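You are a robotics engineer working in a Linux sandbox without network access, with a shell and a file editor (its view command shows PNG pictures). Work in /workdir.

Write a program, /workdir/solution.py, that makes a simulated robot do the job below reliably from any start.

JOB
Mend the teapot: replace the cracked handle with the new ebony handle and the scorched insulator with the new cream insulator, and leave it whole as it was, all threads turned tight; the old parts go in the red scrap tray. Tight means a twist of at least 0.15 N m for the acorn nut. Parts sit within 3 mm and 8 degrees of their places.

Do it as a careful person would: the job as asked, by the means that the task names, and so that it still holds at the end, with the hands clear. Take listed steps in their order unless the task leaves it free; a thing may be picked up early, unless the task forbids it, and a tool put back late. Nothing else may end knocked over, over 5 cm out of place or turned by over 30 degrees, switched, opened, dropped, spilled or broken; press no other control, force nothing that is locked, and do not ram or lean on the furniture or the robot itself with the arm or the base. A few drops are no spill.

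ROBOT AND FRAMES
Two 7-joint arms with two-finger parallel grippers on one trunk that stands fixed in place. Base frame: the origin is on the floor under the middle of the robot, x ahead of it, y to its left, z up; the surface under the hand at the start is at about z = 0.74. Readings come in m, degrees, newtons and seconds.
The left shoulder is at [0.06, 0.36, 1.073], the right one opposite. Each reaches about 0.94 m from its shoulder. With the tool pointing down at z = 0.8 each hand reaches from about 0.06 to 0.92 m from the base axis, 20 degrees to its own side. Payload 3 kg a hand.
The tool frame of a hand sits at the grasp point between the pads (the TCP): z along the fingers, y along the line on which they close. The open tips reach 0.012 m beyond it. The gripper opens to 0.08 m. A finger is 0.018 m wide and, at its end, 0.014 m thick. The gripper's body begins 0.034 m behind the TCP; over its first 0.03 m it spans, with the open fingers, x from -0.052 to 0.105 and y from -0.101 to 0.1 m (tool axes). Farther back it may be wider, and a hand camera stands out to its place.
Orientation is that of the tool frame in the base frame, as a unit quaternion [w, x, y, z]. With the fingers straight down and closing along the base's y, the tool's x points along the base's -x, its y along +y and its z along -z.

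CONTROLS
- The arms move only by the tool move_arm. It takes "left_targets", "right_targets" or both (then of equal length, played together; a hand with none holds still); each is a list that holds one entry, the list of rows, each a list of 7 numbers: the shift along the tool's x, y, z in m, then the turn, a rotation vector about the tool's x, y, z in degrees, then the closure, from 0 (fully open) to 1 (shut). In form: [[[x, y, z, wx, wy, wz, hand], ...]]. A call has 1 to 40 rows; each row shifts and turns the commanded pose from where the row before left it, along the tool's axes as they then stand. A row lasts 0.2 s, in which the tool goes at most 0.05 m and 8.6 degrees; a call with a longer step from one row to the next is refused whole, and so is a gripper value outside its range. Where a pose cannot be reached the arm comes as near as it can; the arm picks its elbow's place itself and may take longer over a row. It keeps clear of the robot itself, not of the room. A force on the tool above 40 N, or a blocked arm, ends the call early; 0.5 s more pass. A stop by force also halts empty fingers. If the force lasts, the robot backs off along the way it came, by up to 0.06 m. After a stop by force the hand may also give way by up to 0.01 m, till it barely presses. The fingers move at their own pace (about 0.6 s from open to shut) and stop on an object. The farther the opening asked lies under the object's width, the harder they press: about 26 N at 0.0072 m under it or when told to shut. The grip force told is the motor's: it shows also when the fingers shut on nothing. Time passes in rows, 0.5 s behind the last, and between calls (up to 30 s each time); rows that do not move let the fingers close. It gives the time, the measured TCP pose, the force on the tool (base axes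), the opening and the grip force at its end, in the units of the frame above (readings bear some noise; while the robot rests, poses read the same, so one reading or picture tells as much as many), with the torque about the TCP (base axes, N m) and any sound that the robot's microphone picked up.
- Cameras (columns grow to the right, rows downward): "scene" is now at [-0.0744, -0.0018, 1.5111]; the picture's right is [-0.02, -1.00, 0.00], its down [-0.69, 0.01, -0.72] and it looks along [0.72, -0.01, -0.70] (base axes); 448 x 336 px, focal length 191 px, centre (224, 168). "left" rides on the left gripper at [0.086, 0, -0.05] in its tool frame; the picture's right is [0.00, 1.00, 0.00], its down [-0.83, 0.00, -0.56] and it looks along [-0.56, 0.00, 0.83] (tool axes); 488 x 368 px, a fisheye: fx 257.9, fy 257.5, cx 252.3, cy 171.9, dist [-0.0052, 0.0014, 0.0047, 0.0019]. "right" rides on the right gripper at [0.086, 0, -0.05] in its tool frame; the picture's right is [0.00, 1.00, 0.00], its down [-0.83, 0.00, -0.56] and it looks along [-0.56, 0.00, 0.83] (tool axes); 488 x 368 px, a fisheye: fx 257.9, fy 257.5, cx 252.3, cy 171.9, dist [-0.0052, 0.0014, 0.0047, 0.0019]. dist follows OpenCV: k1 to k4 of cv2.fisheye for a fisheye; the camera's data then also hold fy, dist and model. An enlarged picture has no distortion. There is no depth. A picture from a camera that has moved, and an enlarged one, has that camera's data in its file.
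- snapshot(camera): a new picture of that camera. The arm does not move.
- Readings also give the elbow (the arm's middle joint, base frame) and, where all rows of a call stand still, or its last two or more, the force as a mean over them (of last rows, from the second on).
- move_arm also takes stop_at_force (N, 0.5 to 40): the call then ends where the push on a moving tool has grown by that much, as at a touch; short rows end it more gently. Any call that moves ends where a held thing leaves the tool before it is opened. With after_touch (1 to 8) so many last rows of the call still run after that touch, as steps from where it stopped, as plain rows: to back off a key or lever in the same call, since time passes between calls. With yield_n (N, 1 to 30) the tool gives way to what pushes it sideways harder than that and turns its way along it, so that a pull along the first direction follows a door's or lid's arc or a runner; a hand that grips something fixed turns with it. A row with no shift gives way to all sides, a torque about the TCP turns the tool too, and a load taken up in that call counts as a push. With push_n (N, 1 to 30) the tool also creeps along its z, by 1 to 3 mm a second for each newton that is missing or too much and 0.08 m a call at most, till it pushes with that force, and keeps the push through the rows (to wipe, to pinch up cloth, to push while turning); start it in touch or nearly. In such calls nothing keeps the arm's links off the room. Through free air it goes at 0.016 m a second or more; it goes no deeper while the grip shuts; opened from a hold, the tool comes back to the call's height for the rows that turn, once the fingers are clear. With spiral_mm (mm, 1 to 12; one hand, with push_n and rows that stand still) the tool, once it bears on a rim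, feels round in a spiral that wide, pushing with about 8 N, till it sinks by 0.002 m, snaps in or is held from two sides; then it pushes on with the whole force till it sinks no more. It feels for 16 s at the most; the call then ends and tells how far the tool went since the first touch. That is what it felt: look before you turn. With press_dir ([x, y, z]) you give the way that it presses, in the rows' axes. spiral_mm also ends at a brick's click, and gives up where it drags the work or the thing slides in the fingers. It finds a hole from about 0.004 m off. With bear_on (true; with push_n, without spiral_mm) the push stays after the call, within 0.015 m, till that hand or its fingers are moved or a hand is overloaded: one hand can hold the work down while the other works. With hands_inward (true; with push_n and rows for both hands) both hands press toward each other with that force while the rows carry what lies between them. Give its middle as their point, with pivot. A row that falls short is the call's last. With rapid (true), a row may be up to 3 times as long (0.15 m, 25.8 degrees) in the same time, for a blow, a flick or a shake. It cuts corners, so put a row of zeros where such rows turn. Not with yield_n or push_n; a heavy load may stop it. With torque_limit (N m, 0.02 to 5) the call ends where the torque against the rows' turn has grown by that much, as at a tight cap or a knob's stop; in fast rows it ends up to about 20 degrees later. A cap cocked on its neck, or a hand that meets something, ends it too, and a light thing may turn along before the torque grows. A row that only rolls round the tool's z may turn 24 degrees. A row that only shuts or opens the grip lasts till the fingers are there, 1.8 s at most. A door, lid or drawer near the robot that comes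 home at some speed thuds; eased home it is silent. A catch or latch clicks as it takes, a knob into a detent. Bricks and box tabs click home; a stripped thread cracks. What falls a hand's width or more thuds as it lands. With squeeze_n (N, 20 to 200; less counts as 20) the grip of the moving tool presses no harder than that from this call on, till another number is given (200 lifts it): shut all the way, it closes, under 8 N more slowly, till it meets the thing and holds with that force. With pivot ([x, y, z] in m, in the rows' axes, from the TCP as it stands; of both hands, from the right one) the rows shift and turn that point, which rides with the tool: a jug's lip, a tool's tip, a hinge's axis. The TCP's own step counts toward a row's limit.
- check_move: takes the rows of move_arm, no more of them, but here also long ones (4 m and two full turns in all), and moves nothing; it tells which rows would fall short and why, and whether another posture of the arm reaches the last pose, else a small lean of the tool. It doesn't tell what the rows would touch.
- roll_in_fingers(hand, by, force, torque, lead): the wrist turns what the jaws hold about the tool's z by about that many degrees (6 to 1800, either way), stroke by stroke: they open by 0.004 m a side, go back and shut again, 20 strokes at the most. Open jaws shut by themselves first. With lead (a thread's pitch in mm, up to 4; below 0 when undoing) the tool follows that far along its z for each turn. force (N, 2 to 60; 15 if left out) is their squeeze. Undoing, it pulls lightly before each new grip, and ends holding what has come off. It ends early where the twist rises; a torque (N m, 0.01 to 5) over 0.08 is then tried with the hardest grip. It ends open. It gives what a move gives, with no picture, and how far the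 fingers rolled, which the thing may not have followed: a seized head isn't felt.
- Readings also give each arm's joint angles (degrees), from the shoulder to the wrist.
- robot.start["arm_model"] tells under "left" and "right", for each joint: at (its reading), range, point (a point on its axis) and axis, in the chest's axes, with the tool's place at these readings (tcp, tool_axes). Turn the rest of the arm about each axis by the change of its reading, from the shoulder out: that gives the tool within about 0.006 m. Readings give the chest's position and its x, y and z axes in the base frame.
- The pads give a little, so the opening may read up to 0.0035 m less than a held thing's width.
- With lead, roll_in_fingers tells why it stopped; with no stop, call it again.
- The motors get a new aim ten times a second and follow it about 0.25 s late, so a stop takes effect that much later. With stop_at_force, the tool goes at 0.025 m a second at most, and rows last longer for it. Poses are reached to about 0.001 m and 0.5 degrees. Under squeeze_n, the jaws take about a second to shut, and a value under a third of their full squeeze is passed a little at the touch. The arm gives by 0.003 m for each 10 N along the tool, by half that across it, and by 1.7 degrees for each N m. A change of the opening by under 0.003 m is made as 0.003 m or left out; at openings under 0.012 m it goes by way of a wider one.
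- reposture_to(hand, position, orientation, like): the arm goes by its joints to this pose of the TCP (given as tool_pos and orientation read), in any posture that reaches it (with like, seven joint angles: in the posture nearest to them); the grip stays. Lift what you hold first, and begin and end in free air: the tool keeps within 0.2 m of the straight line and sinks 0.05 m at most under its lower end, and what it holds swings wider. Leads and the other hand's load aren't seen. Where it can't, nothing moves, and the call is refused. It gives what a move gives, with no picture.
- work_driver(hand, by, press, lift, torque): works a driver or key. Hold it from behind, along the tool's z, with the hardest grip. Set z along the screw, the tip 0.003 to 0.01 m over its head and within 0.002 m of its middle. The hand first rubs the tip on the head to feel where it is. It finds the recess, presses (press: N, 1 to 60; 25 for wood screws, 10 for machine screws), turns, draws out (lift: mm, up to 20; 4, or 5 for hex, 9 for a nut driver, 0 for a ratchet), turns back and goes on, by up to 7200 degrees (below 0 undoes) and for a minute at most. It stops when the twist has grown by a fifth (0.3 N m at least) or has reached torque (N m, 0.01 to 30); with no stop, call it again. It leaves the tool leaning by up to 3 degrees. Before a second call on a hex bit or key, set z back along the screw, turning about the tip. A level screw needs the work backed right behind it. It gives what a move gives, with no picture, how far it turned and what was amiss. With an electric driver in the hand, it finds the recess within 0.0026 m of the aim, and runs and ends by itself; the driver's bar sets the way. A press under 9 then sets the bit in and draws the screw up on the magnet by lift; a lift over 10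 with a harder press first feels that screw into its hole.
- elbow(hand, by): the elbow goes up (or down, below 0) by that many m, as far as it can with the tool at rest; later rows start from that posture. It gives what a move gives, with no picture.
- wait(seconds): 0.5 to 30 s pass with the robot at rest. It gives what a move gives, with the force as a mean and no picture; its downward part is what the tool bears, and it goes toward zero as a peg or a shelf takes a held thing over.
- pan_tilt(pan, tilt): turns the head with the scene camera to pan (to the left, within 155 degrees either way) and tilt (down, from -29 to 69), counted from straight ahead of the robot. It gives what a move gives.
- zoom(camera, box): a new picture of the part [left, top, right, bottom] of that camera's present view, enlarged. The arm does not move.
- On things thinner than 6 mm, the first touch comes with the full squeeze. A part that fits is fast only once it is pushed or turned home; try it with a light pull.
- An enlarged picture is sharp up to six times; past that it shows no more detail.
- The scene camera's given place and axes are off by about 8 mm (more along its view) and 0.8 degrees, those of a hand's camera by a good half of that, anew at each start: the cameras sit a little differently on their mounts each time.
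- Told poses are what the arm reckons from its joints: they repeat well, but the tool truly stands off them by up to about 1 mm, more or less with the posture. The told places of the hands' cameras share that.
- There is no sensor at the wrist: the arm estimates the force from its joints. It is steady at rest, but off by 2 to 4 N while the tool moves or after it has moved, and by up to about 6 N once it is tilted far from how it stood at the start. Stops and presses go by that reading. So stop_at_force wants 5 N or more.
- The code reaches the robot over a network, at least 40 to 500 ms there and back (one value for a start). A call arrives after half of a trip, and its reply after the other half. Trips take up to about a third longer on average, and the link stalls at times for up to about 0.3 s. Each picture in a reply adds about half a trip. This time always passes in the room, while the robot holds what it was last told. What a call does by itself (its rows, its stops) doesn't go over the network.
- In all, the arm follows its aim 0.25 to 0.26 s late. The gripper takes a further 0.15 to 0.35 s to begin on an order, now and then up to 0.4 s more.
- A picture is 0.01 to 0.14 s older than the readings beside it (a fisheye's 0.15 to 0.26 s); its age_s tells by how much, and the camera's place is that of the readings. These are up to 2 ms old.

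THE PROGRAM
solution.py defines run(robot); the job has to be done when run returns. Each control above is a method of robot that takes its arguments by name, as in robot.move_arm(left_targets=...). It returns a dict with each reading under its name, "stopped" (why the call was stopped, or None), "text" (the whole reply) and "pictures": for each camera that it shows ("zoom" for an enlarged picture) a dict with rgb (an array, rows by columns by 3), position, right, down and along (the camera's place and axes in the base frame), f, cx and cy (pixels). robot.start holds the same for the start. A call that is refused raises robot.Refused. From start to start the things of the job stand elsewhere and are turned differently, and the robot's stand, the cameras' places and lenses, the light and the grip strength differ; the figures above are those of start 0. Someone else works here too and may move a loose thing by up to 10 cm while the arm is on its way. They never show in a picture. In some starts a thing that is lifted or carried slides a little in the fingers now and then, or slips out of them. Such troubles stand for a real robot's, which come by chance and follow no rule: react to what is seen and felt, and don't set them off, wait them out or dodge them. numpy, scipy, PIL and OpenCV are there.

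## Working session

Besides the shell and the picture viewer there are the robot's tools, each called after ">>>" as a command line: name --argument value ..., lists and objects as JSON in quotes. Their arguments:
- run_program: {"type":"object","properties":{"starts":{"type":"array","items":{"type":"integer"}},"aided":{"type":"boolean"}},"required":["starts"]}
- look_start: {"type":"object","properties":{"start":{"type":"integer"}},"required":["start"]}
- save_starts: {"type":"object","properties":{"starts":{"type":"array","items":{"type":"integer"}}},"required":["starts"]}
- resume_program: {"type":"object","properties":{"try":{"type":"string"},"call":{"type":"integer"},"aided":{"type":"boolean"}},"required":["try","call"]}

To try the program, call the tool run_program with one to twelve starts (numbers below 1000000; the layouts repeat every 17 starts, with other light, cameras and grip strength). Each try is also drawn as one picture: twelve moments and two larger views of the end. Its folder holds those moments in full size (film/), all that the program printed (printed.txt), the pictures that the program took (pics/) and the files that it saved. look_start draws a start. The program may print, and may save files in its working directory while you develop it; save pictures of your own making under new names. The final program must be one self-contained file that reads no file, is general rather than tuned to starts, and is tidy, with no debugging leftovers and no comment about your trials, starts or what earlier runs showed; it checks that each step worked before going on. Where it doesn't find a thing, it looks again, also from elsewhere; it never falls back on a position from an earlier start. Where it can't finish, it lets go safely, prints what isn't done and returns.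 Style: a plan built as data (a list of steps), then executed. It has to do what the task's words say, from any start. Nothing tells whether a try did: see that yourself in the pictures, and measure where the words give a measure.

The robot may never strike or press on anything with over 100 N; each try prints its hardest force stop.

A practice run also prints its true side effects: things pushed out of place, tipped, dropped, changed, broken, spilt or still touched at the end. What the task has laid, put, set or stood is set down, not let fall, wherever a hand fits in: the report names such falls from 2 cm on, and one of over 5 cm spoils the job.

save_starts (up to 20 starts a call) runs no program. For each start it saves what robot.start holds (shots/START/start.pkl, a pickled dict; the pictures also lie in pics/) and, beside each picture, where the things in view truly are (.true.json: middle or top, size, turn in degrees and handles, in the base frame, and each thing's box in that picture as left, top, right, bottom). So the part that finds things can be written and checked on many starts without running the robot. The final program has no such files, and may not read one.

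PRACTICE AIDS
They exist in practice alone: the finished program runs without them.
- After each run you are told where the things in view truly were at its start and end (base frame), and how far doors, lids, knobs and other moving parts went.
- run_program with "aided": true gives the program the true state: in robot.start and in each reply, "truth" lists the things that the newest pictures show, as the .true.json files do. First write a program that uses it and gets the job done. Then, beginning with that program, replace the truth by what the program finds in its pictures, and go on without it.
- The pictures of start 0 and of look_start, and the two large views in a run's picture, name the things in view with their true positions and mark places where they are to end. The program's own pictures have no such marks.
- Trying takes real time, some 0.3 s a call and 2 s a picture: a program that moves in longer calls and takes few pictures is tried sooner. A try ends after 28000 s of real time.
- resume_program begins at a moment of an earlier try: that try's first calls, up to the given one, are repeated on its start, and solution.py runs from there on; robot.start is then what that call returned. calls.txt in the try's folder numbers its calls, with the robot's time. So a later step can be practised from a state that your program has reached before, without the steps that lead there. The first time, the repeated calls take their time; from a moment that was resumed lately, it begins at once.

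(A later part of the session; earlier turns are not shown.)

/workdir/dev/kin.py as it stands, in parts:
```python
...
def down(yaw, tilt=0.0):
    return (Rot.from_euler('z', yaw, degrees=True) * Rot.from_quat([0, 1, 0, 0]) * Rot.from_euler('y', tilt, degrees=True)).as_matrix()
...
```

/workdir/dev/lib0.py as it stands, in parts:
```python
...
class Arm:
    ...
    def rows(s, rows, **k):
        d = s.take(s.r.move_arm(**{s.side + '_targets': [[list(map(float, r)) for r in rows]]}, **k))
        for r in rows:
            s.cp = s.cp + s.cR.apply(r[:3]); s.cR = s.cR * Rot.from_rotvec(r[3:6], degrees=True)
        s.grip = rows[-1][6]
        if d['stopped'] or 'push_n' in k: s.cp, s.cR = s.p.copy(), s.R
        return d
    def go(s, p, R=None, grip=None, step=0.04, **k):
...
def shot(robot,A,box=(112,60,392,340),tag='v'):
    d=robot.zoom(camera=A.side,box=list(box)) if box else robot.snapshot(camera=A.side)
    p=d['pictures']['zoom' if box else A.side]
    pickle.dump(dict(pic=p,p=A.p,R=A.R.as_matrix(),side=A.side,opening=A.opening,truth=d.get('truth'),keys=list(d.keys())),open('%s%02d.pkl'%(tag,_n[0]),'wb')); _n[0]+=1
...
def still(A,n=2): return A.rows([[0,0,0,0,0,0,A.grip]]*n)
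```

```bash
cd /workdir
python3 - <<'E'
import pickle,numpy as np
from scipy.spatial.transform import Rotation as Rot
np.set_printoptions(suppress=True,linewidth=200,precision=4)
for s in range(0,17,3):
    d=pickle.load(open(f'shots/{s}/start.pkl','rb'))
    for side in('left','right'):
        p=d['pictures'][side]; m=d['arm_model'][side]; R=np.array(m['tool_axes']).T; t=np.array(m['tcp'])+d['chest position']
        print(s,side,R.T@(p['position']-t),R.T@p['along'],R.T@p['right'],t-d[side+'_tool_pos'],p['f'],p['cx'],p['cy'],d['pictures']['scene']['f'])
E
cat dev/lib0.py > solution.py; cat >> solution.py <<'E'
def run(robot):
    L=Arm(robot,'left'); R=Arm(robot,'right')
    R.go([0.40,-0.35,1.1]); B=(172,120,332,280)
    P=np.array([0.684,0.118,0.95]); L.go(P+[0,0,.03],down(-20),grip=0.3); L.go(P); still(L); shot(robot,L,B)
    for i in range(5):
        L.rows([[0,0.0002,0,0,0,0,0.3]]); shot(robot,L,B)
    for d,y in [((0,0,.02),0),((.03,0,.02),0),((0,.03,0),0),((0,-.03,0),0),((0,0,0),40),((0,0,0),-40),((-.1,.1,.05),0)]:
        L.go(P+d,down(-20+y)); L.go(P,down(-20)); 
        if y or d[0]<0: shot(robot,L,B,'e')
        still(L); shot(robot,L,B)
E
```

```text
0 left [ 0.0866 -0.0001 -0.0496] [-0.5617 -0.0016  0.8273] [-0.0016  1.      0.0008] [ 0.0003 -0.0001  0.0003] 257.9 252.3 171.9 190.9
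0 right [ 0.0873 -0.0003 -0.0493] [-0.5618 -0.0015  0.8272] [-0.0014  1.      0.0008] [0.0004 0.     0.0001] 257.9 252.3 171.9 190.9
3 left [ 0.0863 -0.0001 -0.0501] [-0.5609 -0.      0.8279] [0.0021 1.     0.0015] [-0.0001  0.0001 -0.0001] 257.9 252.3 171.9 201.8
3 right [ 0.087  -0.0001 -0.0497] [-0.561  -0.0002  0.8278] [0.0019 1.     0.0016] [ 0.      0.0002 -0.0002] 257.9 252.3 171.9 201.8
6 left [ 0.0859 -0.0003 -0.0497] [-0.5619  0.0004  0.8271] [-0.0003  1.     -0.0007] [ 0.     -0.0001  0.    ] 257.9 252.3 171.9 195.5
6 right [ 0.0861 -0.001  -0.0494] [-0.5618  0.0007  0.8272] [-0.0001  1.     -0.0011] [ 0.      0.0003 -0.    ] 257.9 252.3 171.9 195.5
9 left [ 0.0862  0.0001 -0.0496] [-0.5615  0.0001  0.8275] [0.0006 1.     0.0003] [0.     0.     0.0002] 257.9 252.3 171.9 197.8
9 right [ 0.0869  0.0006 -0.0492] [-0.5617  0.0005  0.8274] [0.0008 1.     0.    ] [-0.0001  0.0002  0.0004] 257.9 252.3 171.9 197.8
12 left [ 0.0862  0.0001 -0.0498] [-0.5625 -0.      0.8268] [-0.0008  1.     -0.0006] [ 0.0001  0.0002 -0.0001] 257.9 252.3 171.9 228.9
12 right [ 0.0857  0.0006 -0.0499] [-0.5623  0.0002  0.8269] [-0.0006  1.     -0.0006] [ 0.0001 -0.0001  0.0001] 257.9 252.3 171.9 228.9
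15 left [ 0.0862  0.     -0.0497] [-0.5635 -0.0015  0.8262] [-0.0017  1.      0.0006] [-0.0001  0.0002 -0.0001] 257.9 252.3 171.9 207.0
15 right [ 0.0855  0.0004 -0.0497] [-0.5636 -0.0017  0.8261] [-0.0017  1.      0.0008] [0.     0.0001 0.0002] 257.9 252.3 171.9 207.0
```

>>> run_program --starts '[0]'

```text
start 0: the program ran to its end; ended at 49 s after 46 calls; force stops 0; side effects: none; picture: runs/011_start0/film.png
truly, at the start (base frame, m): silver teapot middle [0.669, 0.107, 0.822], turned -142.0 degrees; cream insulator middle [0.845, 0.268, 0.745], turned 77.0 degrees; cream insulator middle [0.615, 0.064, 0.873], turned -142.0 degrees; ebony handle middle [0.802, 0.366, 0.748], turned 82.0 degrees; acorn nut middle [0.684, 0.118, 0.906], turned -142.0 degrees; acorn nut middle [0.615, 0.064, 0.906], turned -142.0 degrees; cracked handle middle [0.649, 0.091, 0.887], turned -142.0 degrees; scorched insulator middle [0.684, 0.118, 0.873], turned -142.0 degrees; pot scrap top [0.75, -0.14, 0.744], turned -93.0 degrees; red scrap tray middle [0.75, -0.14, 0.752], turned -93.0 degrees
truly, at the end (base frame, m): silver teapot middle [0.669, 0.107, 0.822], turned -142.0 degrees; cream insulator middle [0.845, 0.268, 0.745], turned 77.0 degrees; cream insulator middle [0.615, 0.064, 0.873], turned -142.0 degrees; ebony handle middle [0.802, 0.366, 0.748], turned 82.0 degrees; acorn nut middle [0.684, 0.118, 0.906], turned -142.0 degrees; acorn nut middle [0.615, 0.064, 0.906], turned -142.0 degrees; cracked handle middle [0.649, 0.091, 0.887], turned -142.0 degrees; scorched insulator middle [0.684, 0.118, 0.873], turned -142.0 degrees; pot scrap top [0.75, -0.14, 0.744], turned -93.0 degrees; red scrap tray middle [0.75, -0.14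, 0.752], turned -93.0 degrees; teapot leaflet middle [1.024, 0.149, 0.873], turned -95.0 degrees
```

```bash
cd /workdir && python3 - <<'E'
import pickle,numpy as np,glob,cv2
from scipy.spatial.transform import Rotation as Rot
np.set_printoptions(suppress=True,linewidth=200,precision=2)
fs=sorted(glob.glob('runs/011_start0/*.pkl'),key=lambda f:f[-6:])
D=[pickle.load(open(f,'rb')) for f in fs]
def pr(p,X):
    q=np.array([p['right'],p['down'],p['along']])@(X-p['position']); return q[:2]/q[2]*p['f']+[p['cx'],p['cy']],q[2]
X=np.array([.684,.118,.895]); u0,z=pr(D[0]['pic'],X); k=z/D[0]['pic']['f']*1e3
g=lambda d:cv2.cvtColor(d['pic']['rgb'],cv2.COLOR_RGB2GRAY).astype('f4')
m=np.zeros((488,488),'u1'); cv2.circle(m,tuple(int(v) for v in u0),130,255,-1)
p0=D[0]['pic']; Mc=np.array([p0['right'],p0['down'],p0['along']])
for f,d in zip(fs,D):
    _,W=cv2.findTransformECC(g(D[0]),g(d),np.eye(2,3,dtype='f4'),cv2.MOTION_TRANSLATION,(3,100,1e-6),m,5)
    Xt=D[0]['p']+D[0]['R']@(d['R'].T@(X-d['p']))
    print(f[-7:],'image',W[:,2]*k,'cam',(pr(d['pic'],X)[0]-u0)*k,'tool',(pr(p0,Xt)[0]-u0)*k)
E
```

```text
v00.pkl image [0. 0.] cam [0. 0.] tool [0. 0.]
v01.pkl image [-0.01  0.02] cam [0.   0.06] tool [0. 0.]
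v02.pkl image [-0.03  0.02] cam [0.   0.06] tool [0. 0.]
v03.pkl image [-0.04  0.01] cam [-0.    0.06] tool [0. 0.]
v04.pkl image [-1.53 -0.66] cam [-1.32 -0.7 ] tool [-1.19 -0.62]
v05.pkl image [-1.52 -0.56] cam [-1.31 -0.8 ] tool [-1.28 -0.53]
v06.pkl image [ 0.27 -0.47] cam [ 0.21 -0.73] tool [ 0.33 -0.62]
v07.pkl image [ 0.18 -0.05] cam [ 0.23 -0.18] tool [-0.04 -0.13]
v08.pkl image [0.17 0.04] cam [ 0.14 -0.12] tool [ 0.28 -0.07]
v09.pkl image [-0.26 -0.45] cam [-0.18 -0.58] tool [-0.3  -0.48]
e10.pkl image [ 0.42 -0.17] cam [ 0.4  -0.37] tool [ 0.19 -0.3 ]
v11.pkl image [ 0.42 -0.27] cam [ 0.4  -0.39] tool [ 0.17 -0.35]
e12.pkl image [-0.06 -0.32] cam [ 0.13 -0.42] tool [-0.31 -0.23]
v13.pkl image [ 0.1  -0.19] cam [ 0.16 -0.28] tool [-0.09 -0.21]
e14.pkl image [-1.68 -1.17] cam [-1.37 -0.98] tool [-1.46 -1.17]
v15.pkl image [0.13 0.41] cam [0.08 0.24] tool [0.1  0.43]
```

```bash
cd /workdir && df -h . | tail -1
mkdir -p src && cat > src/00_head.py <<'E'
"""Mend the teapot: take off nuts, cracked handle and scorched insulator, fit the new parts, tighten."""
from dataclasses import dataclass, field

import cv2
import numpy as np
from scipy.spatial.transform import Rotation

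UP = np.array([0.0, 0.0, 1.0])
BENCH = 0.74


class Trouble(Exception):
    """A step did not work; it may be tried again."""


def heading(degrees):
    return np.array([np.cos(np.radians(degrees)), np.sin(np.radians(degrees)), 0.0])


def bearing(vector):
    return float(np.degrees(np.arctan2(vector[1], vector[0])))


def wrap(degrees, period=360.0):
    return (degrees + period / 2) % period - period / 2


def flat(vector):
    """Length of a vector seen from above."""
    return float(np.hypot(vector[0], vector[1]))


def at_height(point, z):
    return np.array([point[0], point[1], z])


def turn(rotvec):
    return cv2.Rodrigues(np.asarray(rotvec, float))[0]


@dataclass
class Pose:
    p: np.ndarray
    R: np.ndarray = field(default_factory=lambda: np.eye(3))

    @staticmethod
    def upright(p, yaw=0.0):
        return Pose(np.array(p, float), turn(np.radians(yaw) * UP))

    @staticmethod
    def tool(p, yaw, lean=0.0):
        """Fingers down, the camera looking toward `yaw`, the fingers leaning that way by `lean`."""
        return Pose(np.array(p, float), turn(np.radians(yaw) * UP) @ turn([0, np.radians(180 - lean), 0]))

    def __call__(self, points):
        return np.asarray(points, float) @ self.R.T + self.p

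    def __matmul__(self, other):
        return Pose(self(other.p), self.R @ other.R)

    def inverse(self):
        return Pose(-self.p @ self.R, self.R.T)

    def nudged(self, step):
        """Shifted by step[:3] and turned by step[3:], along its own axes."""
        return self @ Pose(step[:3], turn(step[3:]))

    @property
    def yaw(self):
        return bearing(self.R[:, 0])


E
cat > dev/collect.py <<'E'
import pickle,time
PARK={'left':[0.42,0.56,1.12],'right':[0.42,-0.56,1.12]}
class A:
    def __init__(s,robot,side):
        s.r,s.side=robot,side; s.take(robot.start); s.yaw=0; s.sh=np.array([.06,.36 if side=='left' else -.36,1.073])
        p=robot.start['pictures'][side]; s.lens=p; s.mount=s.pose.inverse()@Pose(p['position'],np.array([p['right'],p['down'],p['along']]).T)
    def take(s,d):
        s.d=d; s.pose=Pose(np.array(d[s.side+'_tool_pos']),Rotation.from_quat(d[s.side+'_orientation'],scalar_first=True).as_matrix())
    def go(s,p,yaw):
        p=np.array(p,float); n=int(max(1,np.ceil(np.linalg.norm(p-s.pose.p)/.045),np.ceil(abs(yaw-s.yaw)/7.8))); rows=[]; last=s.pose
        for i in range(1,n+1):
            q=Pose.tool(s.pose.p+(p-s.pose.p)*i/n,s.yaw+(yaw-s.yaw)*i/n); d=last.inverse()@q; last=q
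            rows.append([*map(float,d.p),*map(float,Rotation.from_matrix(d.R).as_rotvec(degrees=True)),0.])
        rows+=[[0.]*7]*2; s.yaw=yaw
        for i in range(0,len(rows),40): s.take(s.r.move_arm(**{s.side+'_targets':[rows[i:i+40]]}))
        if s.d['stopped']: print('STOP',s.d['stopped']); raise SystemExit
    def shot(s,X,r,tag):
        q=(s.pose@s.mount).inverse()(X); th=np.arctan2(flat(q),q[2]); c=q[:2]/flat(q)*th*s.lens['f']+[s.lens['cx'],s.lens['cy']]; h=min(150,np.arctan(r/np.linalg.norm(q))*s.lens['f'])
        c=np.clip(c,h,[488-h,368-h]); d=s.r.zoom(camera=s.side,box=[int(v) for v in (*(c-h),*(c+h))]); keep(d['pictures']['zoom'],tag,side=s.side,p=s.pose.p,R=s.pose.R,opening=s.d[s.side+'_opening'],joints=s.d[s.side+'_joint angles'])
OUT=[]
def keep(p,tag,**k):
    p=dict(p); p['png']=cv2.imencode('.png',p.pop('rgb'))[1]; OUT.append(dict(pic=p,tag=tag,**k))
def run(robot):
    t0=time.time(); T={}
    def note(d):
        for t in d['truth']:
            if 'centre' in t: T[t['name']+('' if t['centre'][2]<.8 or 'cream' not in t['name'] else '2')]=t
    note(robot.start)
    arms=[A(robot,'left'),A(robot,'right')]
    for a in arms: a.go(PARK[a.side],0)
    robot.pan_tilt(pan=7,tilt=46)
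    d=robot.snapshot(camera='scene'); p=d['pictures']['scene']; keep(p,'scene'); cam=Pose(p['position'],np.array([p['right'],p['down'],p['along']]).T)
    for y in (-.2,.12,.44):
        q=cam.inverse()([.66,y,.76]); c=q[:2]/q[2]*p['f']+[p['cx'],p['cy']]; h=np.array([.3,.225])*p['f']
        d=robot.zoom(camera='scene',box=[int(v) for v in (*(c-h),*(c+h))]); keep(d['pictures']['zoom'],'tile'); note(d)
    C=np.array(T['cracked handle']['centre']); side=T['cracked handle']['yaw']+90
    for a,sg in zip(arms,(1,-1)):
        def near(X,z,lim=.76):
            v=at_height(X-a.sh,0); return at_height(a.sh+v*min(1,lim/flat(v)),z)
        a.go(near(C,1.08,.72),0); a.shot(at_height(C,.85),.16,'potfar')
        for y in (45,-45,-135):
            a.go(near(C,.99),side+sg*y); a.shot(at_height(C,.86),.11,'pot')
        a.go(a.pose.p,0)
        for n,tag,r in (('cream insulator','ring',.05),('ebony handle','bar',.1),('red scrap tray','tray',.16)):
            X=np.array(T[n]['centre'])
            if min(arms,key=lambda b:flat(b.sh-X)) is not a: continue
            az=bearing(X-a.sh); P=near(X-.05*heading(az),.97); a.go(P,az); a.shot(X,.15,tag+'far')
            if tag!='tray' and flat(P-C)>.25: a.go(near(X,.82),az); a.shot(X,r,tag); a.go(P,az)
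        a.go(PARK[a.side],0)
    pickle.dump(dict(views=OUT,truth=T,start={k:v for k,v in robot.start.items() if k!='pictures'}),open('data.pkl','wb')); print('wall',time.time()-t0)
E
cat src/00_head.py dev/collect.py > solution.py
```

```text
/dev/vda        252G  1.5G   80G   2% /
```

>>> run_program --starts '[1,2,3,4,6,8,9,10,12,13,15,16]' --aided true

```text
start 1: the program crashed; ended at 12 s after 9 calls; force stops 0; side effects: none; picture: runs/012_start1/film.png
truly, at the start (base frame, m): silver teapot middle [0.726, -0.056, 0.822], turned -95.0 degrees; cream insulator middle [0.517, 0.112, 0.745], turned 123.0 degrees; cream insulator middle [0.72, -0.125, 0.873], turned -95.0 degrees; ebony handle middle [0.615, 0.273, 0.748], turned 34.0 degrees; acorn nut middle [0.728, -0.037, 0.906], turned -95.0 degrees; acorn nut middle [0.72, -0.125, 0.906], turned -95.0 degrees; cracked handle middle [0.724, -0.081, 0.887], turned -95.0 degrees; scorched insulator middle [0.728, -0.037, 0.873], turned -95.0 degrees; pot scrap top [0.7, -0.29, 0.744], turned -93.0 degrees; red scrap tray middle [0.7, -0.29, 0.752], turned -93.0 degrees
truly, at the end (base frame, m): silver teapot middle [0.726, -0.056, 0.822], turned -95.0 degrees; cream insulator middle [0.517, 0.112, 0.745], turned 123.0 degrees; cream insulator middle [0.72, -0.125, 0.873], turned -95.0 degrees; ebony handle middle [0.615, 0.273, 0.748], turned 34.0 degrees; acorn nut middle [0.728, -0.037, 0.906], turned -95.0 degrees; acorn nut middle [0.72, -0.125, 0.906], turned -95.0 degrees; cracked handle middle [0.724, -0.081, 0.887], turned -95.0 degrees; scorched insulator middle [0.728, -0.037, 0.873], turned -95.0 degrees; pot scrap top [0.7, -0.29, 0.744], turned -93.0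 degrees; teapot leaflet middle [0.951, 0.115, 0.873], turned -86.0 degrees; red scrap tray middle [0.7, -0.29, 0.752], turned -93.0 degrees
Traceback (most recent call last):
  File "solution.py", line 112, in run
    a.go(near(C,1.08,.72),0); a.shot(at_height(C,.85),.16,'potfar')
                              ~~~~~~^^^^^^^^^^^^^^^^^^^^^^^^^^^^^^^
  File "solution.py", line 91, in shot
    c=np.clip(c,h,[488-h,368-h]); d=s.r.zoom(camera=s.side,box=[int(v) for v in (*(c-h),*(c+h))]); keep(d['pictures']['zoom'],tag,side=s.side,p=s.pose.p,R=s.pose.R,opening=s.d[s.side+'_opening'],joints=s.d[s.side+'_joint angles'])
                                                                                                   ~~~~^^^^^^^^^^^^^^^^^^^^^^^^^^^^^^^^^^^^^^^^^^^^^^^^^^^^^^^^^^^^^^^^^^^^^^^^^^^^^^^^^^^^^^^^^^^^^^^^^^^^^^^^^^^^^^^^^^^^^^^^^^^^^^^
TypeError: keep() got multiple values for argument 'p'

start 2: the program crashed; ended at 14 s after 9 calls; force stops 0; side effects: none; picture: runs/012_start2/film.png
truly, at the start (base frame, m): silver teapot middle [0.71, 0.094, 0.822], turned -101.0 degrees; cream insulator middle [0.79, -0.059, 0.745], turned -45.0 degrees; cream insulator middle [0.696, 0.026, 0.873], turned -101.0 degrees; ebony handle middle [0.726, 0.339, 0.748], turned 100.0 degrees; acorn nut middle [0.714, 0.112, 0.906], turned -101.0 degrees; acorn nut middle [0.696, 0.026, 0.906], turned -101.0 degrees; cracked handle middle [0.705, 0.069, 0.887], turned -101.0 degrees; scorched insulator middle [0.714, 0.112, 0.873], turned -101.0 degrees; pot scrap top [0.75, -0.24, 0.744], turned -93.0 degrees; red scrap tray middle [0.75, -0.24, 0.752], turned -93.0 degrees
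truly, at the end (base frame, m): silver teapot middle [0.71, 0.094, 0.822], turned -101.0 degrees; cream insulator middle [0.79, -0.059, 0.745], turned -45.0 degrees; cream insulator middle [0.696, 0.026, 0.873], turned -101.0 degrees; ebony handle middle [0.726, 0.339, 0.748], turned 100.0 degrees; acorn nut middle [0.714, 0.112, 0.906], turned -101.0 degrees; acorn nut middle [0.696, 0.026, 0.906], turned -101.0 degrees; cracked handle middle [0.705, 0.069, 0.887], turned -101.0 degrees; scorched insulator middle [0.714, 0.112, 0.873], turned -101.0 degrees; pot scrap top [0.75, -0.24, 0.744], turned -93.0 degrees; teapot leaflet middle [0.98, 0.01, 0.873], turned -96.0 degrees
Traceback (most recent call last):
  File "solution.py", line 112, in run
    a.go(near(C,1.08,.72),0); a.shot(at_height(C,.85),.16,'potfar')
                              ~~~~~~^^^^^^^^^^^^^^^^^^^^^^^^^^^^^^^
  File "solution.py", line 91, in shot
    c=np.clip(c,h,[488-h,368-h]); d=s.r.zoom(camera=s.side,box=[int(v) for v in (*(c-h),*(c+h))]); keep(d['pictures']['zoom'],tag,side=s.side,p=s.pose.p,R=s.pose.R,opening=s.d[s.side+'_opening'],joints=s.d[s.side+'_joint angles'])
                                                                                                   ~~~~^^^^^^^^^^^^^^^^^^^^^^^^^^^^^^^^^^^^^^^^^^^^^^^^^^^^^^^^^^^^^^^^^^^^^^^^^^^^^^^^^^^^^^^^^^^^^^^^^^^^^^^^^^^^^^^^^^^^^^^^^^^^^^^
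TypeError: keep() got multiple values for argument 'p'

start 3: the program crashed; ended at 10 s after 9 calls; force stops 0; side effects: none; picture: runs/012_start3/film.png
truly, at the start (base frame, m): silver teapot middle [0.533, 0.243, 0.822], turned -115.0 degrees; cream insulator middle [0.678, 0.219, 0.745], turned -81.0 degrees; cream insulator middle [0.504, 0.18, 0.873], turned -115.0 degrees; ebony handle middle [0.56, 0.417, 0.748], turned 163.0 degrees; acorn nut middle [0.541, 0.26, 0.906], turned -115.0 degrees; acorn nut middle [0.504, 0.18, 0.906], turned -115.0 degrees; cracked handle middle [0.522, 0.22, 0.887], turned -115.0 degrees; scorched insulator middle [0.541, 0.26, 0.873], turned -115.0 degrees; pot scrap top [0.65, -0.14, 0.744], turned -93.0 degrees; red scrap tray middle [0.65, -0.14, 0.752], turned -93.0 degrees
truly, at the end (base frame, m): silver teapot middle [0.533, 0.243, 0.822], turned -115.0 degrees; cream insulator middle [0.678, 0.219, 0.745], turned -81.0 degrees; cream insulator middle [0.504, 0.18, 0.873], turned -115.0 degrees; ebony handle middle [0.56, 0.417, 0.748], turned 163.0 degrees; acorn nut middle [0.541, 0.26, 0.906], turned -115.0 degrees; acorn nut middle [0.504, 0.18, 0.906], turned -115.0 degrees; cracked handle middle [0.522, 0.22, 0.887], turned -115.0 degrees; scorched insulator middle [0.541, 0.26, 0.873], turned -115.0 degrees; pot scrap top [0.65, -0.14, 0.744], turned -93.0 degrees; teapot leaflet middle [0.868, 0.224, 0.873], turned -94.0 degrees
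Traceback (most recent call last):
  File "solution.py", line 112, in run
    a.go(near(C,1.08,.72),0); a.shot(at_height(C,.85),.16,'potfar')
                              ~~~~~~^^^^^^^^^^^^^^^^^^^^^^^^^^^^^^^
  File "solution.py", line 91, in shot
    c=np.clip(c,h,[488-h,368-h]); d=s.r.zoom(camera=s.side,box=[int(v) for v in (*(c-h),*(c+h))]); keep(d['pictures']['zoom'],tag,side=s.side,p=s.pose.p,R=s.pose.R,opening=s.d[s.side+'_opening'],joints=s.d[s.side+'_joint angles'])
                                                                                                   ~~~~^^^^^^^^^^^^^^^^^^^^^^^^^^^^^^^^^^^^^^^^^^^^^^^^^^^^^^^^^^^^^^^^^^^^^^^^^^^^^^^^^^^^^^^^^^^^^^^^^^^^^^^^^^^^^^^^^^^^^^^^^^^^^^^
TypeError: keep() got multiple values for argument 'p'

start 4: the program crashed; ended at 12 s after 9 calls; force stops 0; side effects: none; picture: runs/012_start4/film.png
truly, at the start (base frame, m): silver teapot middle [0.731, 0.005, 0.822], turned -143.0 degrees; cream insulator middle [0.883, 0.093, 0.745], turned 171.0 degrees; cream insulator middle [0.676, -0.037, 0.873], turned -143.0 degrees; ebony handle middle [0.727, 0.354, 0.748], turned 108.0 degrees; acorn nut middle [0.746, 0.016, 0.906], turned -143.0 degrees; acorn nut middle [0.676, -0.037, 0.906], turned -143.0 degrees; cracked handle middle [0.711, -0.011, 0.887], turned -143.0 degrees; scorched insulator middle [0.746, 0.016, 0.873], turned -143.0 degrees; pot scrap top [0.8, -0.24, 0.744], turned -93.0 degrees
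truly, at the end (base frame, m): silver teapot middle [0.731, 0.005, 0.822], turned -143.0 degrees; cream insulator middle [0.883, 0.093, 0.745], turned 171.0 degrees; cream insulator middle [0.676, -0.037, 0.873], turned -143.0 degrees; ebony handle middle [0.727, 0.354, 0.748], turned 108.0 degrees; acorn nut middle [0.746, 0.016, 0.906], turned -143.0 degrees; acorn nut middle [0.676, -0.037, 0.906], turned -143.0 degrees; cracked handle middle [0.711, -0.011, 0.887], turned -143.0 degrees; scorched insulator middle [0.746, 0.016, 0.873], turned -143.0 degrees; pot scrap top [0.8, -0.24, 0.744], turned -93.0 degrees; red scrap tray middle [0.8, -0.24, 0.752], turned -93.0 degrees
Traceback (most recent call last):
  File "solution.py", line 112, in run
    a.go(near(C,1.08,.72),0); a.shot(at_height(C,.85),.16,'potfar')
                              ~~~~~~^^^^^^^^^^^^^^^^^^^^^^^^^^^^^^^
  File "solution.py", line 91, in shot
    c=np.clip(c,h,[488-h,368-h]); d=s.r.zoom(camera=s.side,box=[int(v) for v in (*(c-h),*(c+h))]); keep(d['pictures']['zoom'],tag,side=s.side,p=s.pose.p,R=s.pose.R,opening=s.d[s.side+'_opening'],joints=s.d[s.side+'_joint angles'])
                                                                                                   ~~~~^^^^^^^^^^^^^^^^^^^^^^^^^^^^^^^^^^^^^^^^^^^^^^^^^^^^^^^^^^^^^^^^^^^^^^^^^^^^^^^^^^^^^^^^^^^^^^^^^^^^^^^^^^^^^^^^^^^^^^^^^^^^^^^
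TypeError: keep() got multiple values for argument 'p'

start 6: the program crashed; ended at 14 s after 9 calls; force stops 0; side effects: none; picture: runs/012_start6/film.png
truly, at the start (base frame, m): silver teapot middle [0.647, -0.043, 0.822], turned -31.0 degrees; cream insulator middle [0.52, 0.225, 0.745], turned -100.0 degrees; cream insulator middle [0.706, -0.079, 0.873], turned -31.0 degrees; ebony handle middle [0.664, 0.186, 0.748], turned 1.0 degrees; acorn nut middle [0.631, -0.033, 0.906], turned -31.0 degrees; acorn nut middle [0.706, -0.079, 0.906], turned -31.0 degrees; cracked handle middle [0.668, -0.056, 0.887], turned -31.0 degrees; scorched insulator middle [0.631, -0.033, 0.873], turned -31.0 degrees; pot scrap top [0.65, -0.29, 0.744], turned -93.0 degrees; red scrap tray middle [0.65, -0.29, 0.752], turned -93.0 degrees
truly, at the end (base frame, m): silver teapot middle [0.647, -0.043, 0.822], turned -31.0 degrees; cream insulator middle [0.52, 0.225, 0.745], turned -100.0 degrees; cream insulator middle [0.706, -0.079, 0.873], turned -31.0 degrees; ebony handle middle [0.664, 0.186, 0.748], turned 1.0 degrees; acorn nut middle [0.631, -0.033, 0.906], turned -31.0 degrees; acorn nut middle [0.706, -0.079, 0.906], turned -31.0 degrees; cracked handle middle [0.668, -0.056, 0.887], turned -31.0 degrees; scorched insulator middle [0.631, -0.033, 0.873], turned -31.0 degrees; pot scrap top [0.65, -0.29, 0.744], turned -93.0 degrees; teapot leaflet middle [0.969, -0.063, 0.873], turned -88.0 degrees; red scrap tray middle [0.65, -0.29, 0.752], turned -93.0 degrees
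Traceback (most recent call last):
  File "solution.py", line 112, in run
    a.go(near(C,1.08,.72),0); a.shot(at_height(C,.85),.16,'potfar')
                              ~~~~~~^^^^^^^^^^^^^^^^^^^^^^^^^^^^^^^
  File "solution.py", line 91, in shot
    c=np.clip(c,h,[488-h,368-h]); d=s.r.zoom(camera=s.side,box=[int(v) for v in (*(c-h),*(c+h))]); keep(d['pictures']['zoom'],tag,side=s.side,p=s.pose.p,R=s.pose.R,opening=s.d[s.side+'_opening'],joints=s.d[s.side+'_joint angles'])
                                                                                                   ~~~~^^^^^^^^^^^^^^^^^^^^^^^^^^^^^^^^^^^^^^^^^^^^^^^^^^^^^^^^^^^^^^^^^^^^^^^^^^^^^^^^^^^^^^^^^^^^^^^^^^^^^^^^^^^^^^^^^^^^^^^^^^^^^^^
TypeError: keep() got multiple values for argument 'p'

start 8: the program crashed; ended at 11 s after 9 calls; force stops 0; side effects: none; picture: runs/012_start8/film.png
truly, at the start (base frame, m): silver teapot middle [0.651, 0.247, 0.822], turned -114.0 degrees; cream insulator middle [0.746, 0.417, 0.745], turned -7.0 degrees; cream insulator middle [0.623, 0.184, 0.873], turned -114.0 degrees; ebony handle middle [0.615, 0.523, 0.748], turned -116.0 degrees; acorn nut middle [0.659, 0.264, 0.906], turned -114.0 degrees; acorn nut middle [0.623, 0.184, 0.906], turned -114.0 degrees; cracked handle middle [0.641, 0.224, 0.887], turned -114.0 degrees; scorched insulator middle [0.659, 0.264, 0.873], turned -114.0 degrees; pot scrap top [0.7, -0.09, 0.744], turned -93.0 degrees
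truly, at the end (base frame, m): silver teapot middle [0.651, 0.247, 0.822], turned -114.0 degrees; cream insulator middle [0.746, 0.417, 0.745], turned -7.0 degrees; cream insulator middle [0.623, 0.184, 0.873], turned -114.0 degrees; ebony handle middle [0.615, 0.523, 0.748], turned -116.0 degrees; acorn nut middle [0.659, 0.264, 0.906], turned -114.0 degrees; acorn nut middle [0.623, 0.184, 0.906], turned -114.0 degrees; cracked handle middle [0.641, 0.224, 0.887], turned -114.0 degrees; scorched insulator middle [0.659, 0.264, 0.873], turned -114.0 degrees; pot scrap top [0.7, -0.09, 0.744], turned -93.0 degrees; teapot leaflet middle [0.945, 0.187, 0.873], turned -79.0 degrees
Traceback (most recent call last):
  File "solution.py", line 112, in run
    a.go(near(C,1.08,.72),0); a.shot(at_height(C,.85),.16,'potfar')
                              ~~~~~~^^^^^^^^^^^^^^^^^^^^^^^^^^^^^^^
  File "solution.py", line 91, in shot
    c=np.clip(c,h,[488-h,368-h]); d=s.r.zoom(camera=s.side,box=[int(v) for v in (*(c-h),*(c+h))]); keep(d['pictures']['zoom'],tag,side=s.side,p=s.pose.p,R=s.pose.R,opening=s.d[s.side+'_opening'],joints=s.d[s.side+'_joint angles'])
                                                                                                   ~~~~^^^^^^^^^^^^^^^^^^^^^^^^^^^^^^^^^^^^^^^^^^^^^^^^^^^^^^^^^^^^^^^^^^^^^^^^^^^^^^^^^^^^^^^^^^^^^^^^^^^^^^^^^^^^^^^^^^^^^^^^^^^^^^^
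TypeError: keep() got multiple values for argument 'p'

start 9: the program crashed; ended at 12 s after 9 calls; force stops 0; side effects: none; picture: runs/012_start9/film.png
truly, at the start (base frame, m): silver teapot middle [0.592, 0.084, 0.822], turned -50.0 degrees; cream insulator middle [0.442, 0.134, 0.745], turned -105.0 degrees; cream insulator middle [0.637, 0.032, 0.873], turned -50.0 degrees; ebony handle middle [0.581, 0.299, 0.748], turned 8.0 degrees; acorn nut middle [0.58, 0.099, 0.906], turned -50.0 degrees; acorn nut middle [0.637, 0.032, 0.906], turned -50.0 degrees; cracked handle middle [0.608, 0.065, 0.887], turned -50.0 degrees; scorched insulator middle [0.58, 0.099, 0.873], turned -50.0 degrees; pot scrap top [0.65, -0.19, 0.744], turned -93.0 degrees; red scrap tray middle [0.65, -0.19, 0.752], turned -93.0 degrees
truly, at the end (base frame, m): silver teapot middle [0.592, 0.084, 0.822], turned -50.0 degrees; cream insulator middle [0.442, 0.134, 0.745], turned -105.0 degrees; cream insulator middle [0.637, 0.032, 0.873], turned -50.0 degrees; ebony handle middle [0.581, 0.299, 0.748], turned 8.0 degrees; acorn nut middle [0.58, 0.099, 0.906], turned -50.0 degrees; acorn nut middle [0.637, 0.032, 0.906], turned -50.0 degrees; cracked handle middle [0.608, 0.065, 0.887], turned -50.0 degrees; scorched insulator middle [0.58, 0.099, 0.873], turned -50.0 degrees; pot scrap top [0.65, -0.19, 0.744], turned -93.0 degrees; teapot leaflet middle [0.933, 0.086, 0.873], turned -89.0 degrees; red scrap tray middle [0.65, -0.19, 0.752], turned -93.0 degrees
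Traceback (most recent call last):
  File "solution.py", line 112, in run
    a.go(near(C,1.08,.72),0); a.shot(at_height(C,.85),.16,'potfar')
                              ~~~~~~^^^^^^^^^^^^^^^^^^^^^^^^^^^^^^^
  File "solution.py", line 91, in shot
    c=np.clip(c,h,[488-h,368-h]); d=s.r.zoom(camera=s.side,box=[int(v) for v in (*(c-h),*(c+h))]); keep(d['pictures']['zoom'],tag,side=s.side,p=s.pose.p,R=s.pose.R,opening=s.d[s.side+'_opening'],joints=s.d[s.side+'_joint angles'])
                                                                                                   ~~~~^^^^^^^^^^^^^^^^^^^^^^^^^^^^^^^^^^^^^^^^^^^^^^^^^^^^^^^^^^^^^^^^^^^^^^^^^^^^^^^^^^^^^^^^^^^^^^^^^^^^^^^^^^^^^^^^^^^^^^^^^^^^^^^
TypeError: keep() got multiple values for argument 'p'

start 10: the program crashed; ended at 11 s after 9 calls; force stops 0; side effects: none; picture: runs/012_start10/film.png
truly, at the start (base frame, m): silver teapot middle [0.578, 0.149, 0.822], turned -80.0 degrees; cream insulator middle [0.419, 0.256, 0.745], turned 172.0 degrees; ebony handle middle [0.687, 0.388, 0.748], turned 91.0 degrees; acorn nut middle [0.575, 0.167, 0.906], turned -80.0 degrees; acorn nut middle [0.591, 0.081, 0.906], turned -80.0 degrees; cracked handle middle [0.583, 0.124, 0.887], turned -80.0 degrees; pot scrap top [0.6, -0.09, 0.744], turned -93.0 degrees; red scrap tray middle [0.6, -0.09, 0.752], turned -93.0 degrees
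truly, at the end (base frame, m): silver teapot middle [0.578, 0.149, 0.822], turned -80.0 degrees; cream insulator middle [0.419, 0.256, 0.745], turned 172.0 degrees; cream insulator middle [0.591, 0.081, 0.873], turned -80.0 degrees; ebony handle middle [0.687, 0.388, 0.748], turned 91.0 degrees; acorn nut middle [0.575, 0.167, 0.906], turned -80.0 degrees; acorn nut middle [0.591, 0.081, 0.906], turned -80.0 degrees; cracked handle middle [0.583, 0.124, 0.887], turned -80.0 degrees; scorched insulator middle [0.575, 0.167, 0.873], turned -80.0 degrees; pot scrap top [0.6, -0.09, 0.744], turned -93.0 degrees; teapot leaflet middle [0.874, 0.139, 0.873], turned -101.0 degrees; red scrap tray middle [0.6, -0.09, 0.752], turned -93.0 degrees
Traceback (most recent call last):
  File "solution.py", line 112, in run
    a.go(near(C,1.08,.72),0); a.shot(at_height(C,.85),.16,'potfar')
                              ~~~~~~^^^^^^^^^^^^^^^^^^^^^^^^^^^^^^^
  File "solution.py", line 91, in shot
    c=np.clip(c,h,[488-h,368-h]); d=s.r.zoom(camera=s.side,box=[int(v) for v in (*(c-h),*(c+h))]); keep(d['pictures']['zoom'],tag,side=s.side,p=s.pose.p,R=s.pose.R,opening=s.d[s.side+'_opening'],joints=s.d[s.side+'_joint angles'])
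                                                                                                   ~~~~^^^^^^^^^^^^^^^^^^^^^^^^^^^^^^^^^^^^^^^^^^^^^^^^^^^^^^^^^^^^^^^^^^^^^^^^^^^^^^^^^^^^^^^^^^^^^^^^^^^^^^^^^^^^^^^^^^^^^^^^^^^^^^^
TypeError: keep() got multiple values for argument 'p'

start 12: the program crashed; ended at 13 s after 9 calls; force stops 0; side effects: none; picture: runs/012_start12/film.png
truly, at the start (base frame, m): silver teapot middle [0.615, 0.131, 0.822], turned -81.0 degrees; cream insulator middle [0.438, 0.393, 0.745], turned -10.0 degrees; cream insulator middle [0.627, 0.062, 0.873], turned -81.0 degrees; ebony handle middle [0.594, 0.47, 0.748], turned -93.0 degrees; acorn nut middle [0.612, 0.149, 0.906], turned -81.0 degrees; acorn nut middle [0.627, 0.062, 0.906], turned -81.0 degrees; cracked handle middle [0.619, 0.106, 0.887], turned -81.0 degrees; scorched insulator middle [0.612, 0.149, 0.873], turned -81.0 degrees; pot scrap top [0.6, -0.14, 0.744], turned -93.0 degrees; red scrap tray middle [0.6, -0.14, 0.752], turned -93.0 degrees
truly, at the end (base frame, m): silver teapot middle [0.615, 0.131, 0.822], turned -81.0 degrees; cream insulator middle [0.438, 0.393, 0.745], turned -10.0 degrees; cream insulator middle [0.627, 0.062, 0.873], turned -81.0 degrees; ebony handle middle [0.594, 0.47, 0.748], turned -93.0 degrees; acorn nut middle [0.612, 0.149, 0.906], turned -81.0 degrees; acorn nut middle [0.627, 0.062, 0.906], turned -81.0 degrees; cracked handle middle [0.619, 0.106, 0.887], turned -81.0 degrees; scorched insulator middle [0.612, 0.149, 0.873], turned -81.0 degrees; pot scrap top [0.6, -0.14, 0.744], turned -93.0 degrees; teapot leaflet middle [0.901, 0.102, 0.873], turned -87.0 degrees; red scrap tray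 middle [0.6, -0.14, 0.752], turned -93.0 degrees
Traceback (most recent call last):
  File "solution.py", line 112, in run
    a.go(near(C,1.08,.72),0); a.shot(at_height(C,.85),.16,'potfar')
                              ~~~~~~^^^^^^^^^^^^^^^^^^^^^^^^^^^^^^^
  File "solution.py", line 91, in shot
    c=np.clip(c,h,[488-h,368-h]); d=s.r.zoom(camera=s.side,box=[int(v) for v in (*(c-h),*(c+h))]); keep(d['pictures']['zoom'],tag,side=s.side,p=s.pose.p,R=s.pose.R,opening=s.d[s.side+'_opening'],joints=s.d[s.side+'_joint angles'])
                                                                                                   ~~~~^^^^^^^^^^^^^^^^^^^^^^^^^^^^^^^^^^^^^^^^^^^^^^^^^^^^^^^^^^^^^^^^^^^^^^^^^^^^^^^^^^^^^^^^^^^^^^^^^^^^^^^^^^^^^^^^^^^^^^^^^^^^^^^
TypeError: keep() got multiple values for argument 'p'

start 13: the program crashed; ended at 11 s after 9 calls; force stops 0; side effects: none; picture: runs/012_start13/film.png
truly, at the start (base frame, m): silver teapot middle [0.497, 0.067, 0.822], turned -54.0 degrees; cream insulator middle [0.645, 0.093, 0.745], turned 41.0 degrees; cream insulator middle [0.538, 0.011, 0.873], turned -54.0 degrees; ebony handle middle [0.449, 0.303, 0.748], turned 7.0 degrees; acorn nut middle [0.486, 0.082, 0.906], turned -54.0 degrees; acorn nut middle [0.538, 0.011, 0.906], turned -54.0 degrees; cracked handle middle [0.512, 0.046, 0.887], turned -54.0 degrees; scorched insulator middle [0.486, 0.082, 0.873], turned -54.0 degrees; pot scrap top [0.6, -0.24, 0.744], turned -93.0 degrees; red scrap tray middle [0.6, -0.24, 0.752], turned -93.0 degrees
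truly, at the end (base frame, m): silver teapot middle [0.497, 0.067, 0.822], turned -54.0 degrees; cream insulator middle [0.645, 0.093, 0.745], turned 41.0 degrees; cream insulator middle [0.538, 0.011, 0.873], turned -54.0 degrees; ebony handle middle [0.449, 0.303, 0.748], turned 7.0 degrees; acorn nut middle [0.486, 0.082, 0.906], turned -54.0 degrees; acorn nut middle [0.538, 0.011, 0.906], turned -54.0 degrees; cracked handle middle [0.512, 0.046, 0.887], turned -54.0 degrees; scorched insulator middle [0.486, 0.082, 0.873], turned -54.0 degrees; pot scrap top [0.6, -0.24, 0.744], turned -93.0 degrees; teapot leaflet middle [0.856, 0.177, 0.873], turned -93.0 degrees; red scrap tray middle [0.6, -0.24, 0.752], turned -93.0 degrees
Traceback (most recent call last):
  File "solution.py", line 112, in run
    a.go(near(C,1.08,.72),0); a.shot(at_height(C,.85),.16,'potfar')
                              ~~~~~~^^^^^^^^^^^^^^^^^^^^^^^^^^^^^^^
  File "solution.py", line 91, in shot
    c=np.clip(c,h,[488-h,368-h]); d=s.r.zoom(camera=s.side,box=[int(v) for v in (*(c-h),*(c+h))]); keep(d['pictures']['zoom'],tag,side=s.side,p=s.pose.p,R=s.pose.R,opening=s.d[s.side+'_opening'],joints=s.d[s.side+'_joint angles'])
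                                                                                                   ~~~~^^^^^^^^^^^^^^^^^^^^^^^^^^^^^^^^^^^^^^^^^^^^^^^^^^^^^^^^^^^^^^^^^^^^^^^^^^^^^^^^^^^^^^^^^^^^^^^^^^^^^^^^^^^^^^^^^^^^^^^^^^^^^^^
TypeError: keep() got multiple values for argument 'p'

start 15: the program crashed; ended at 13 s after 9 calls; force stops 0; side effects: none; picture: runs/012_start15/film.png
truly, at the start (base frame, m): silver teapot middle [0.705, 0.151, 0.822], turned -121.0 degrees; cream insulator middle [0.81, -0.028, 0.745], turned -143.0 degrees; cream insulator middle [0.67, 0.092, 0.873], turned -121.0 degrees; ebony handle middle [0.854, 0.374, 0.748], turned 177.0 degrees; acorn nut middle [0.715, 0.167, 0.906], turned -121.0 degrees; acorn nut middle [0.67, 0.092, 0.906], turned -121.0 degrees; cracked handle middle [0.692, 0.13, 0.887], turned -121.0 degrees; scorched insulator middle [0.715, 0.167, 0.873], turned -121.0 degrees; pot scrap top [0.8, -0.24, 0.744], turned -93.0 degrees
truly, at the end (base frame, m): silver teapot middle [0.705, 0.151, 0.822], turned -121.0 degrees; cream insulator middle [0.81, -0.028, 0.745], turned -143.0 degrees; cream insulator middle [0.67, 0.092, 0.873], turned -121.0 degrees; ebony handle middle [0.854, 0.374, 0.748], turned 177.0 degrees; acorn nut middle [0.715, 0.167, 0.906], turned -121.0 degrees; acorn nut middle [0.67, 0.092, 0.906], turned -121.0 degrees; cracked handle middle [0.692, 0.13, 0.887], turned -121.0 degrees; scorched insulator middle [0.715, 0.167, 0.873], turned -121.0 degrees; pot scrap top [0.8, -0.24, 0.744], turned -93.0 degrees
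Traceback (most recent call last):
  File "solution.py", line 112, in run
    a.go(near(C,1.08,.72),0); a.shot(at_height(C,.85),.16,'potfar')
                              ~~~~~~^^^^^^^^^^^^^^^^^^^^^^^^^^^^^^^
  File "solution.py", line 91, in shot
    c=np.clip(c,h,[488-h,368-h]); d=s.r.zoom(camera=s.side,box=[int(v) for v in (*(c-h),*(c+h))]); keep(d['pictures']['zoom'],tag,side=s.side,p=s.pose.p,R=s.pose.R,opening=s.d[s.side+'_opening'],joints=s.d[s.side+'_joint angles'])
                                                                                                   ~~~~^^^^^^^^^^^^^^^^^^^^^^^^^^^^^^^^^^^^^^^^^^^^^^^^^^^^^^^^^^^^^^^^^^^^^^^^^^^^^^^^^^^^^^^^^^^^^^^^^^^^^^^^^^^^^^^^^^^^^^^^^^^^^^^
TypeError: keep() got multiple values for argument 'p'

start 16: the program crashed; ended at 13 s after 9 calls; force stops 0; side effects: none; picture: runs/012_start16/film.png
truly, at the start (base frame, m): silver teapot middle [0.679, 0.247, 0.822], turned -45.0 degrees; cream insulator middle [0.585, 0.017, 0.745], turned -91.0 degrees; cream insulator middle [0.729, 0.198, 0.873], turned -45.0 degrees; ebony handle middle [0.915, 0.439, 0.748], turned 33.0 degrees; acorn nut middle [0.666, 0.26, 0.906], turned -45.0 degrees; acorn nut middle [0.729, 0.198, 0.906], turned -45.0 degrees; cracked handle middle [0.697, 0.229, 0.887], turned -45.0 degrees; scorched insulator middle [0.666, 0.26, 0.873], turned -45.0 degrees; pot scrap top [0.7, -0.14, 0.744], turned -93.0 degrees; red scrap tray middle [0.7, -0.14, 0.752], turned -93.0 degrees
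truly, at the end (base frame, m): silver teapot middle [0.679, 0.247, 0.822], turned -45.0 degrees; cream insulator middle [0.585, 0.017, 0.745], turned -91.0 degrees; cream insulator middle [0.729, 0.198, 0.873], turned -45.0 degrees; ebony handle middle [0.915, 0.439, 0.748], turned 33.0 degrees; acorn nut middle [0.666, 0.26, 0.906], turned -45.0 degrees; acorn nut middle [0.729, 0.198, 0.906], turned -45.0 degrees; cracked handle middle [0.697, 0.229, 0.887], turned -45.0 degrees; scorched insulator middle [0.666, 0.26, 0.873], turned -45.0 degrees; pot scrap top [0.7, -0.14, 0.744], turned -93.0 degrees; teapot leaflet middle [0.975, 0.022, 0.873], turned -100.0 degrees
Traceback (most recent call last):
  File "solution.py", line 112, in run
    a.go(near(C,1.08,.72),0); a.shot(at_height(C,.85),.16,'potfar')
                              ~~~~~~^^^^^^^^^^^^^^^^^^^^^^^^^^^^^^^
  File "solution.py", line 91, in shot
    c=np.clip(c,h,[488-h,368-h]); d=s.r.zoom(camera=s.side,box=[int(v) for v in (*(c-h),*(c+h))]); keep(d['pictures']['zoom'],tag,side=s.side,p=s.pose.p,R=s.pose.R,opening=s.d[s.side+'_opening'],joints=s.d[s.side+'_joint angles'])
                                                                                                   ~~~~^^^^^^^^^^^^^^^^^^^^^^^^^^^^^^^^^^^^^^^^^^^^^^^^^^^^^^^^^^^^^^^^^^^^^^^^^^^^^^^^^^^^^^^^^^^^^^^^^^^^^^^^^^^^^^^^^^^^^^^^^^^^^^^
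TypeError: keep() got multiple values for argument 'p'
```

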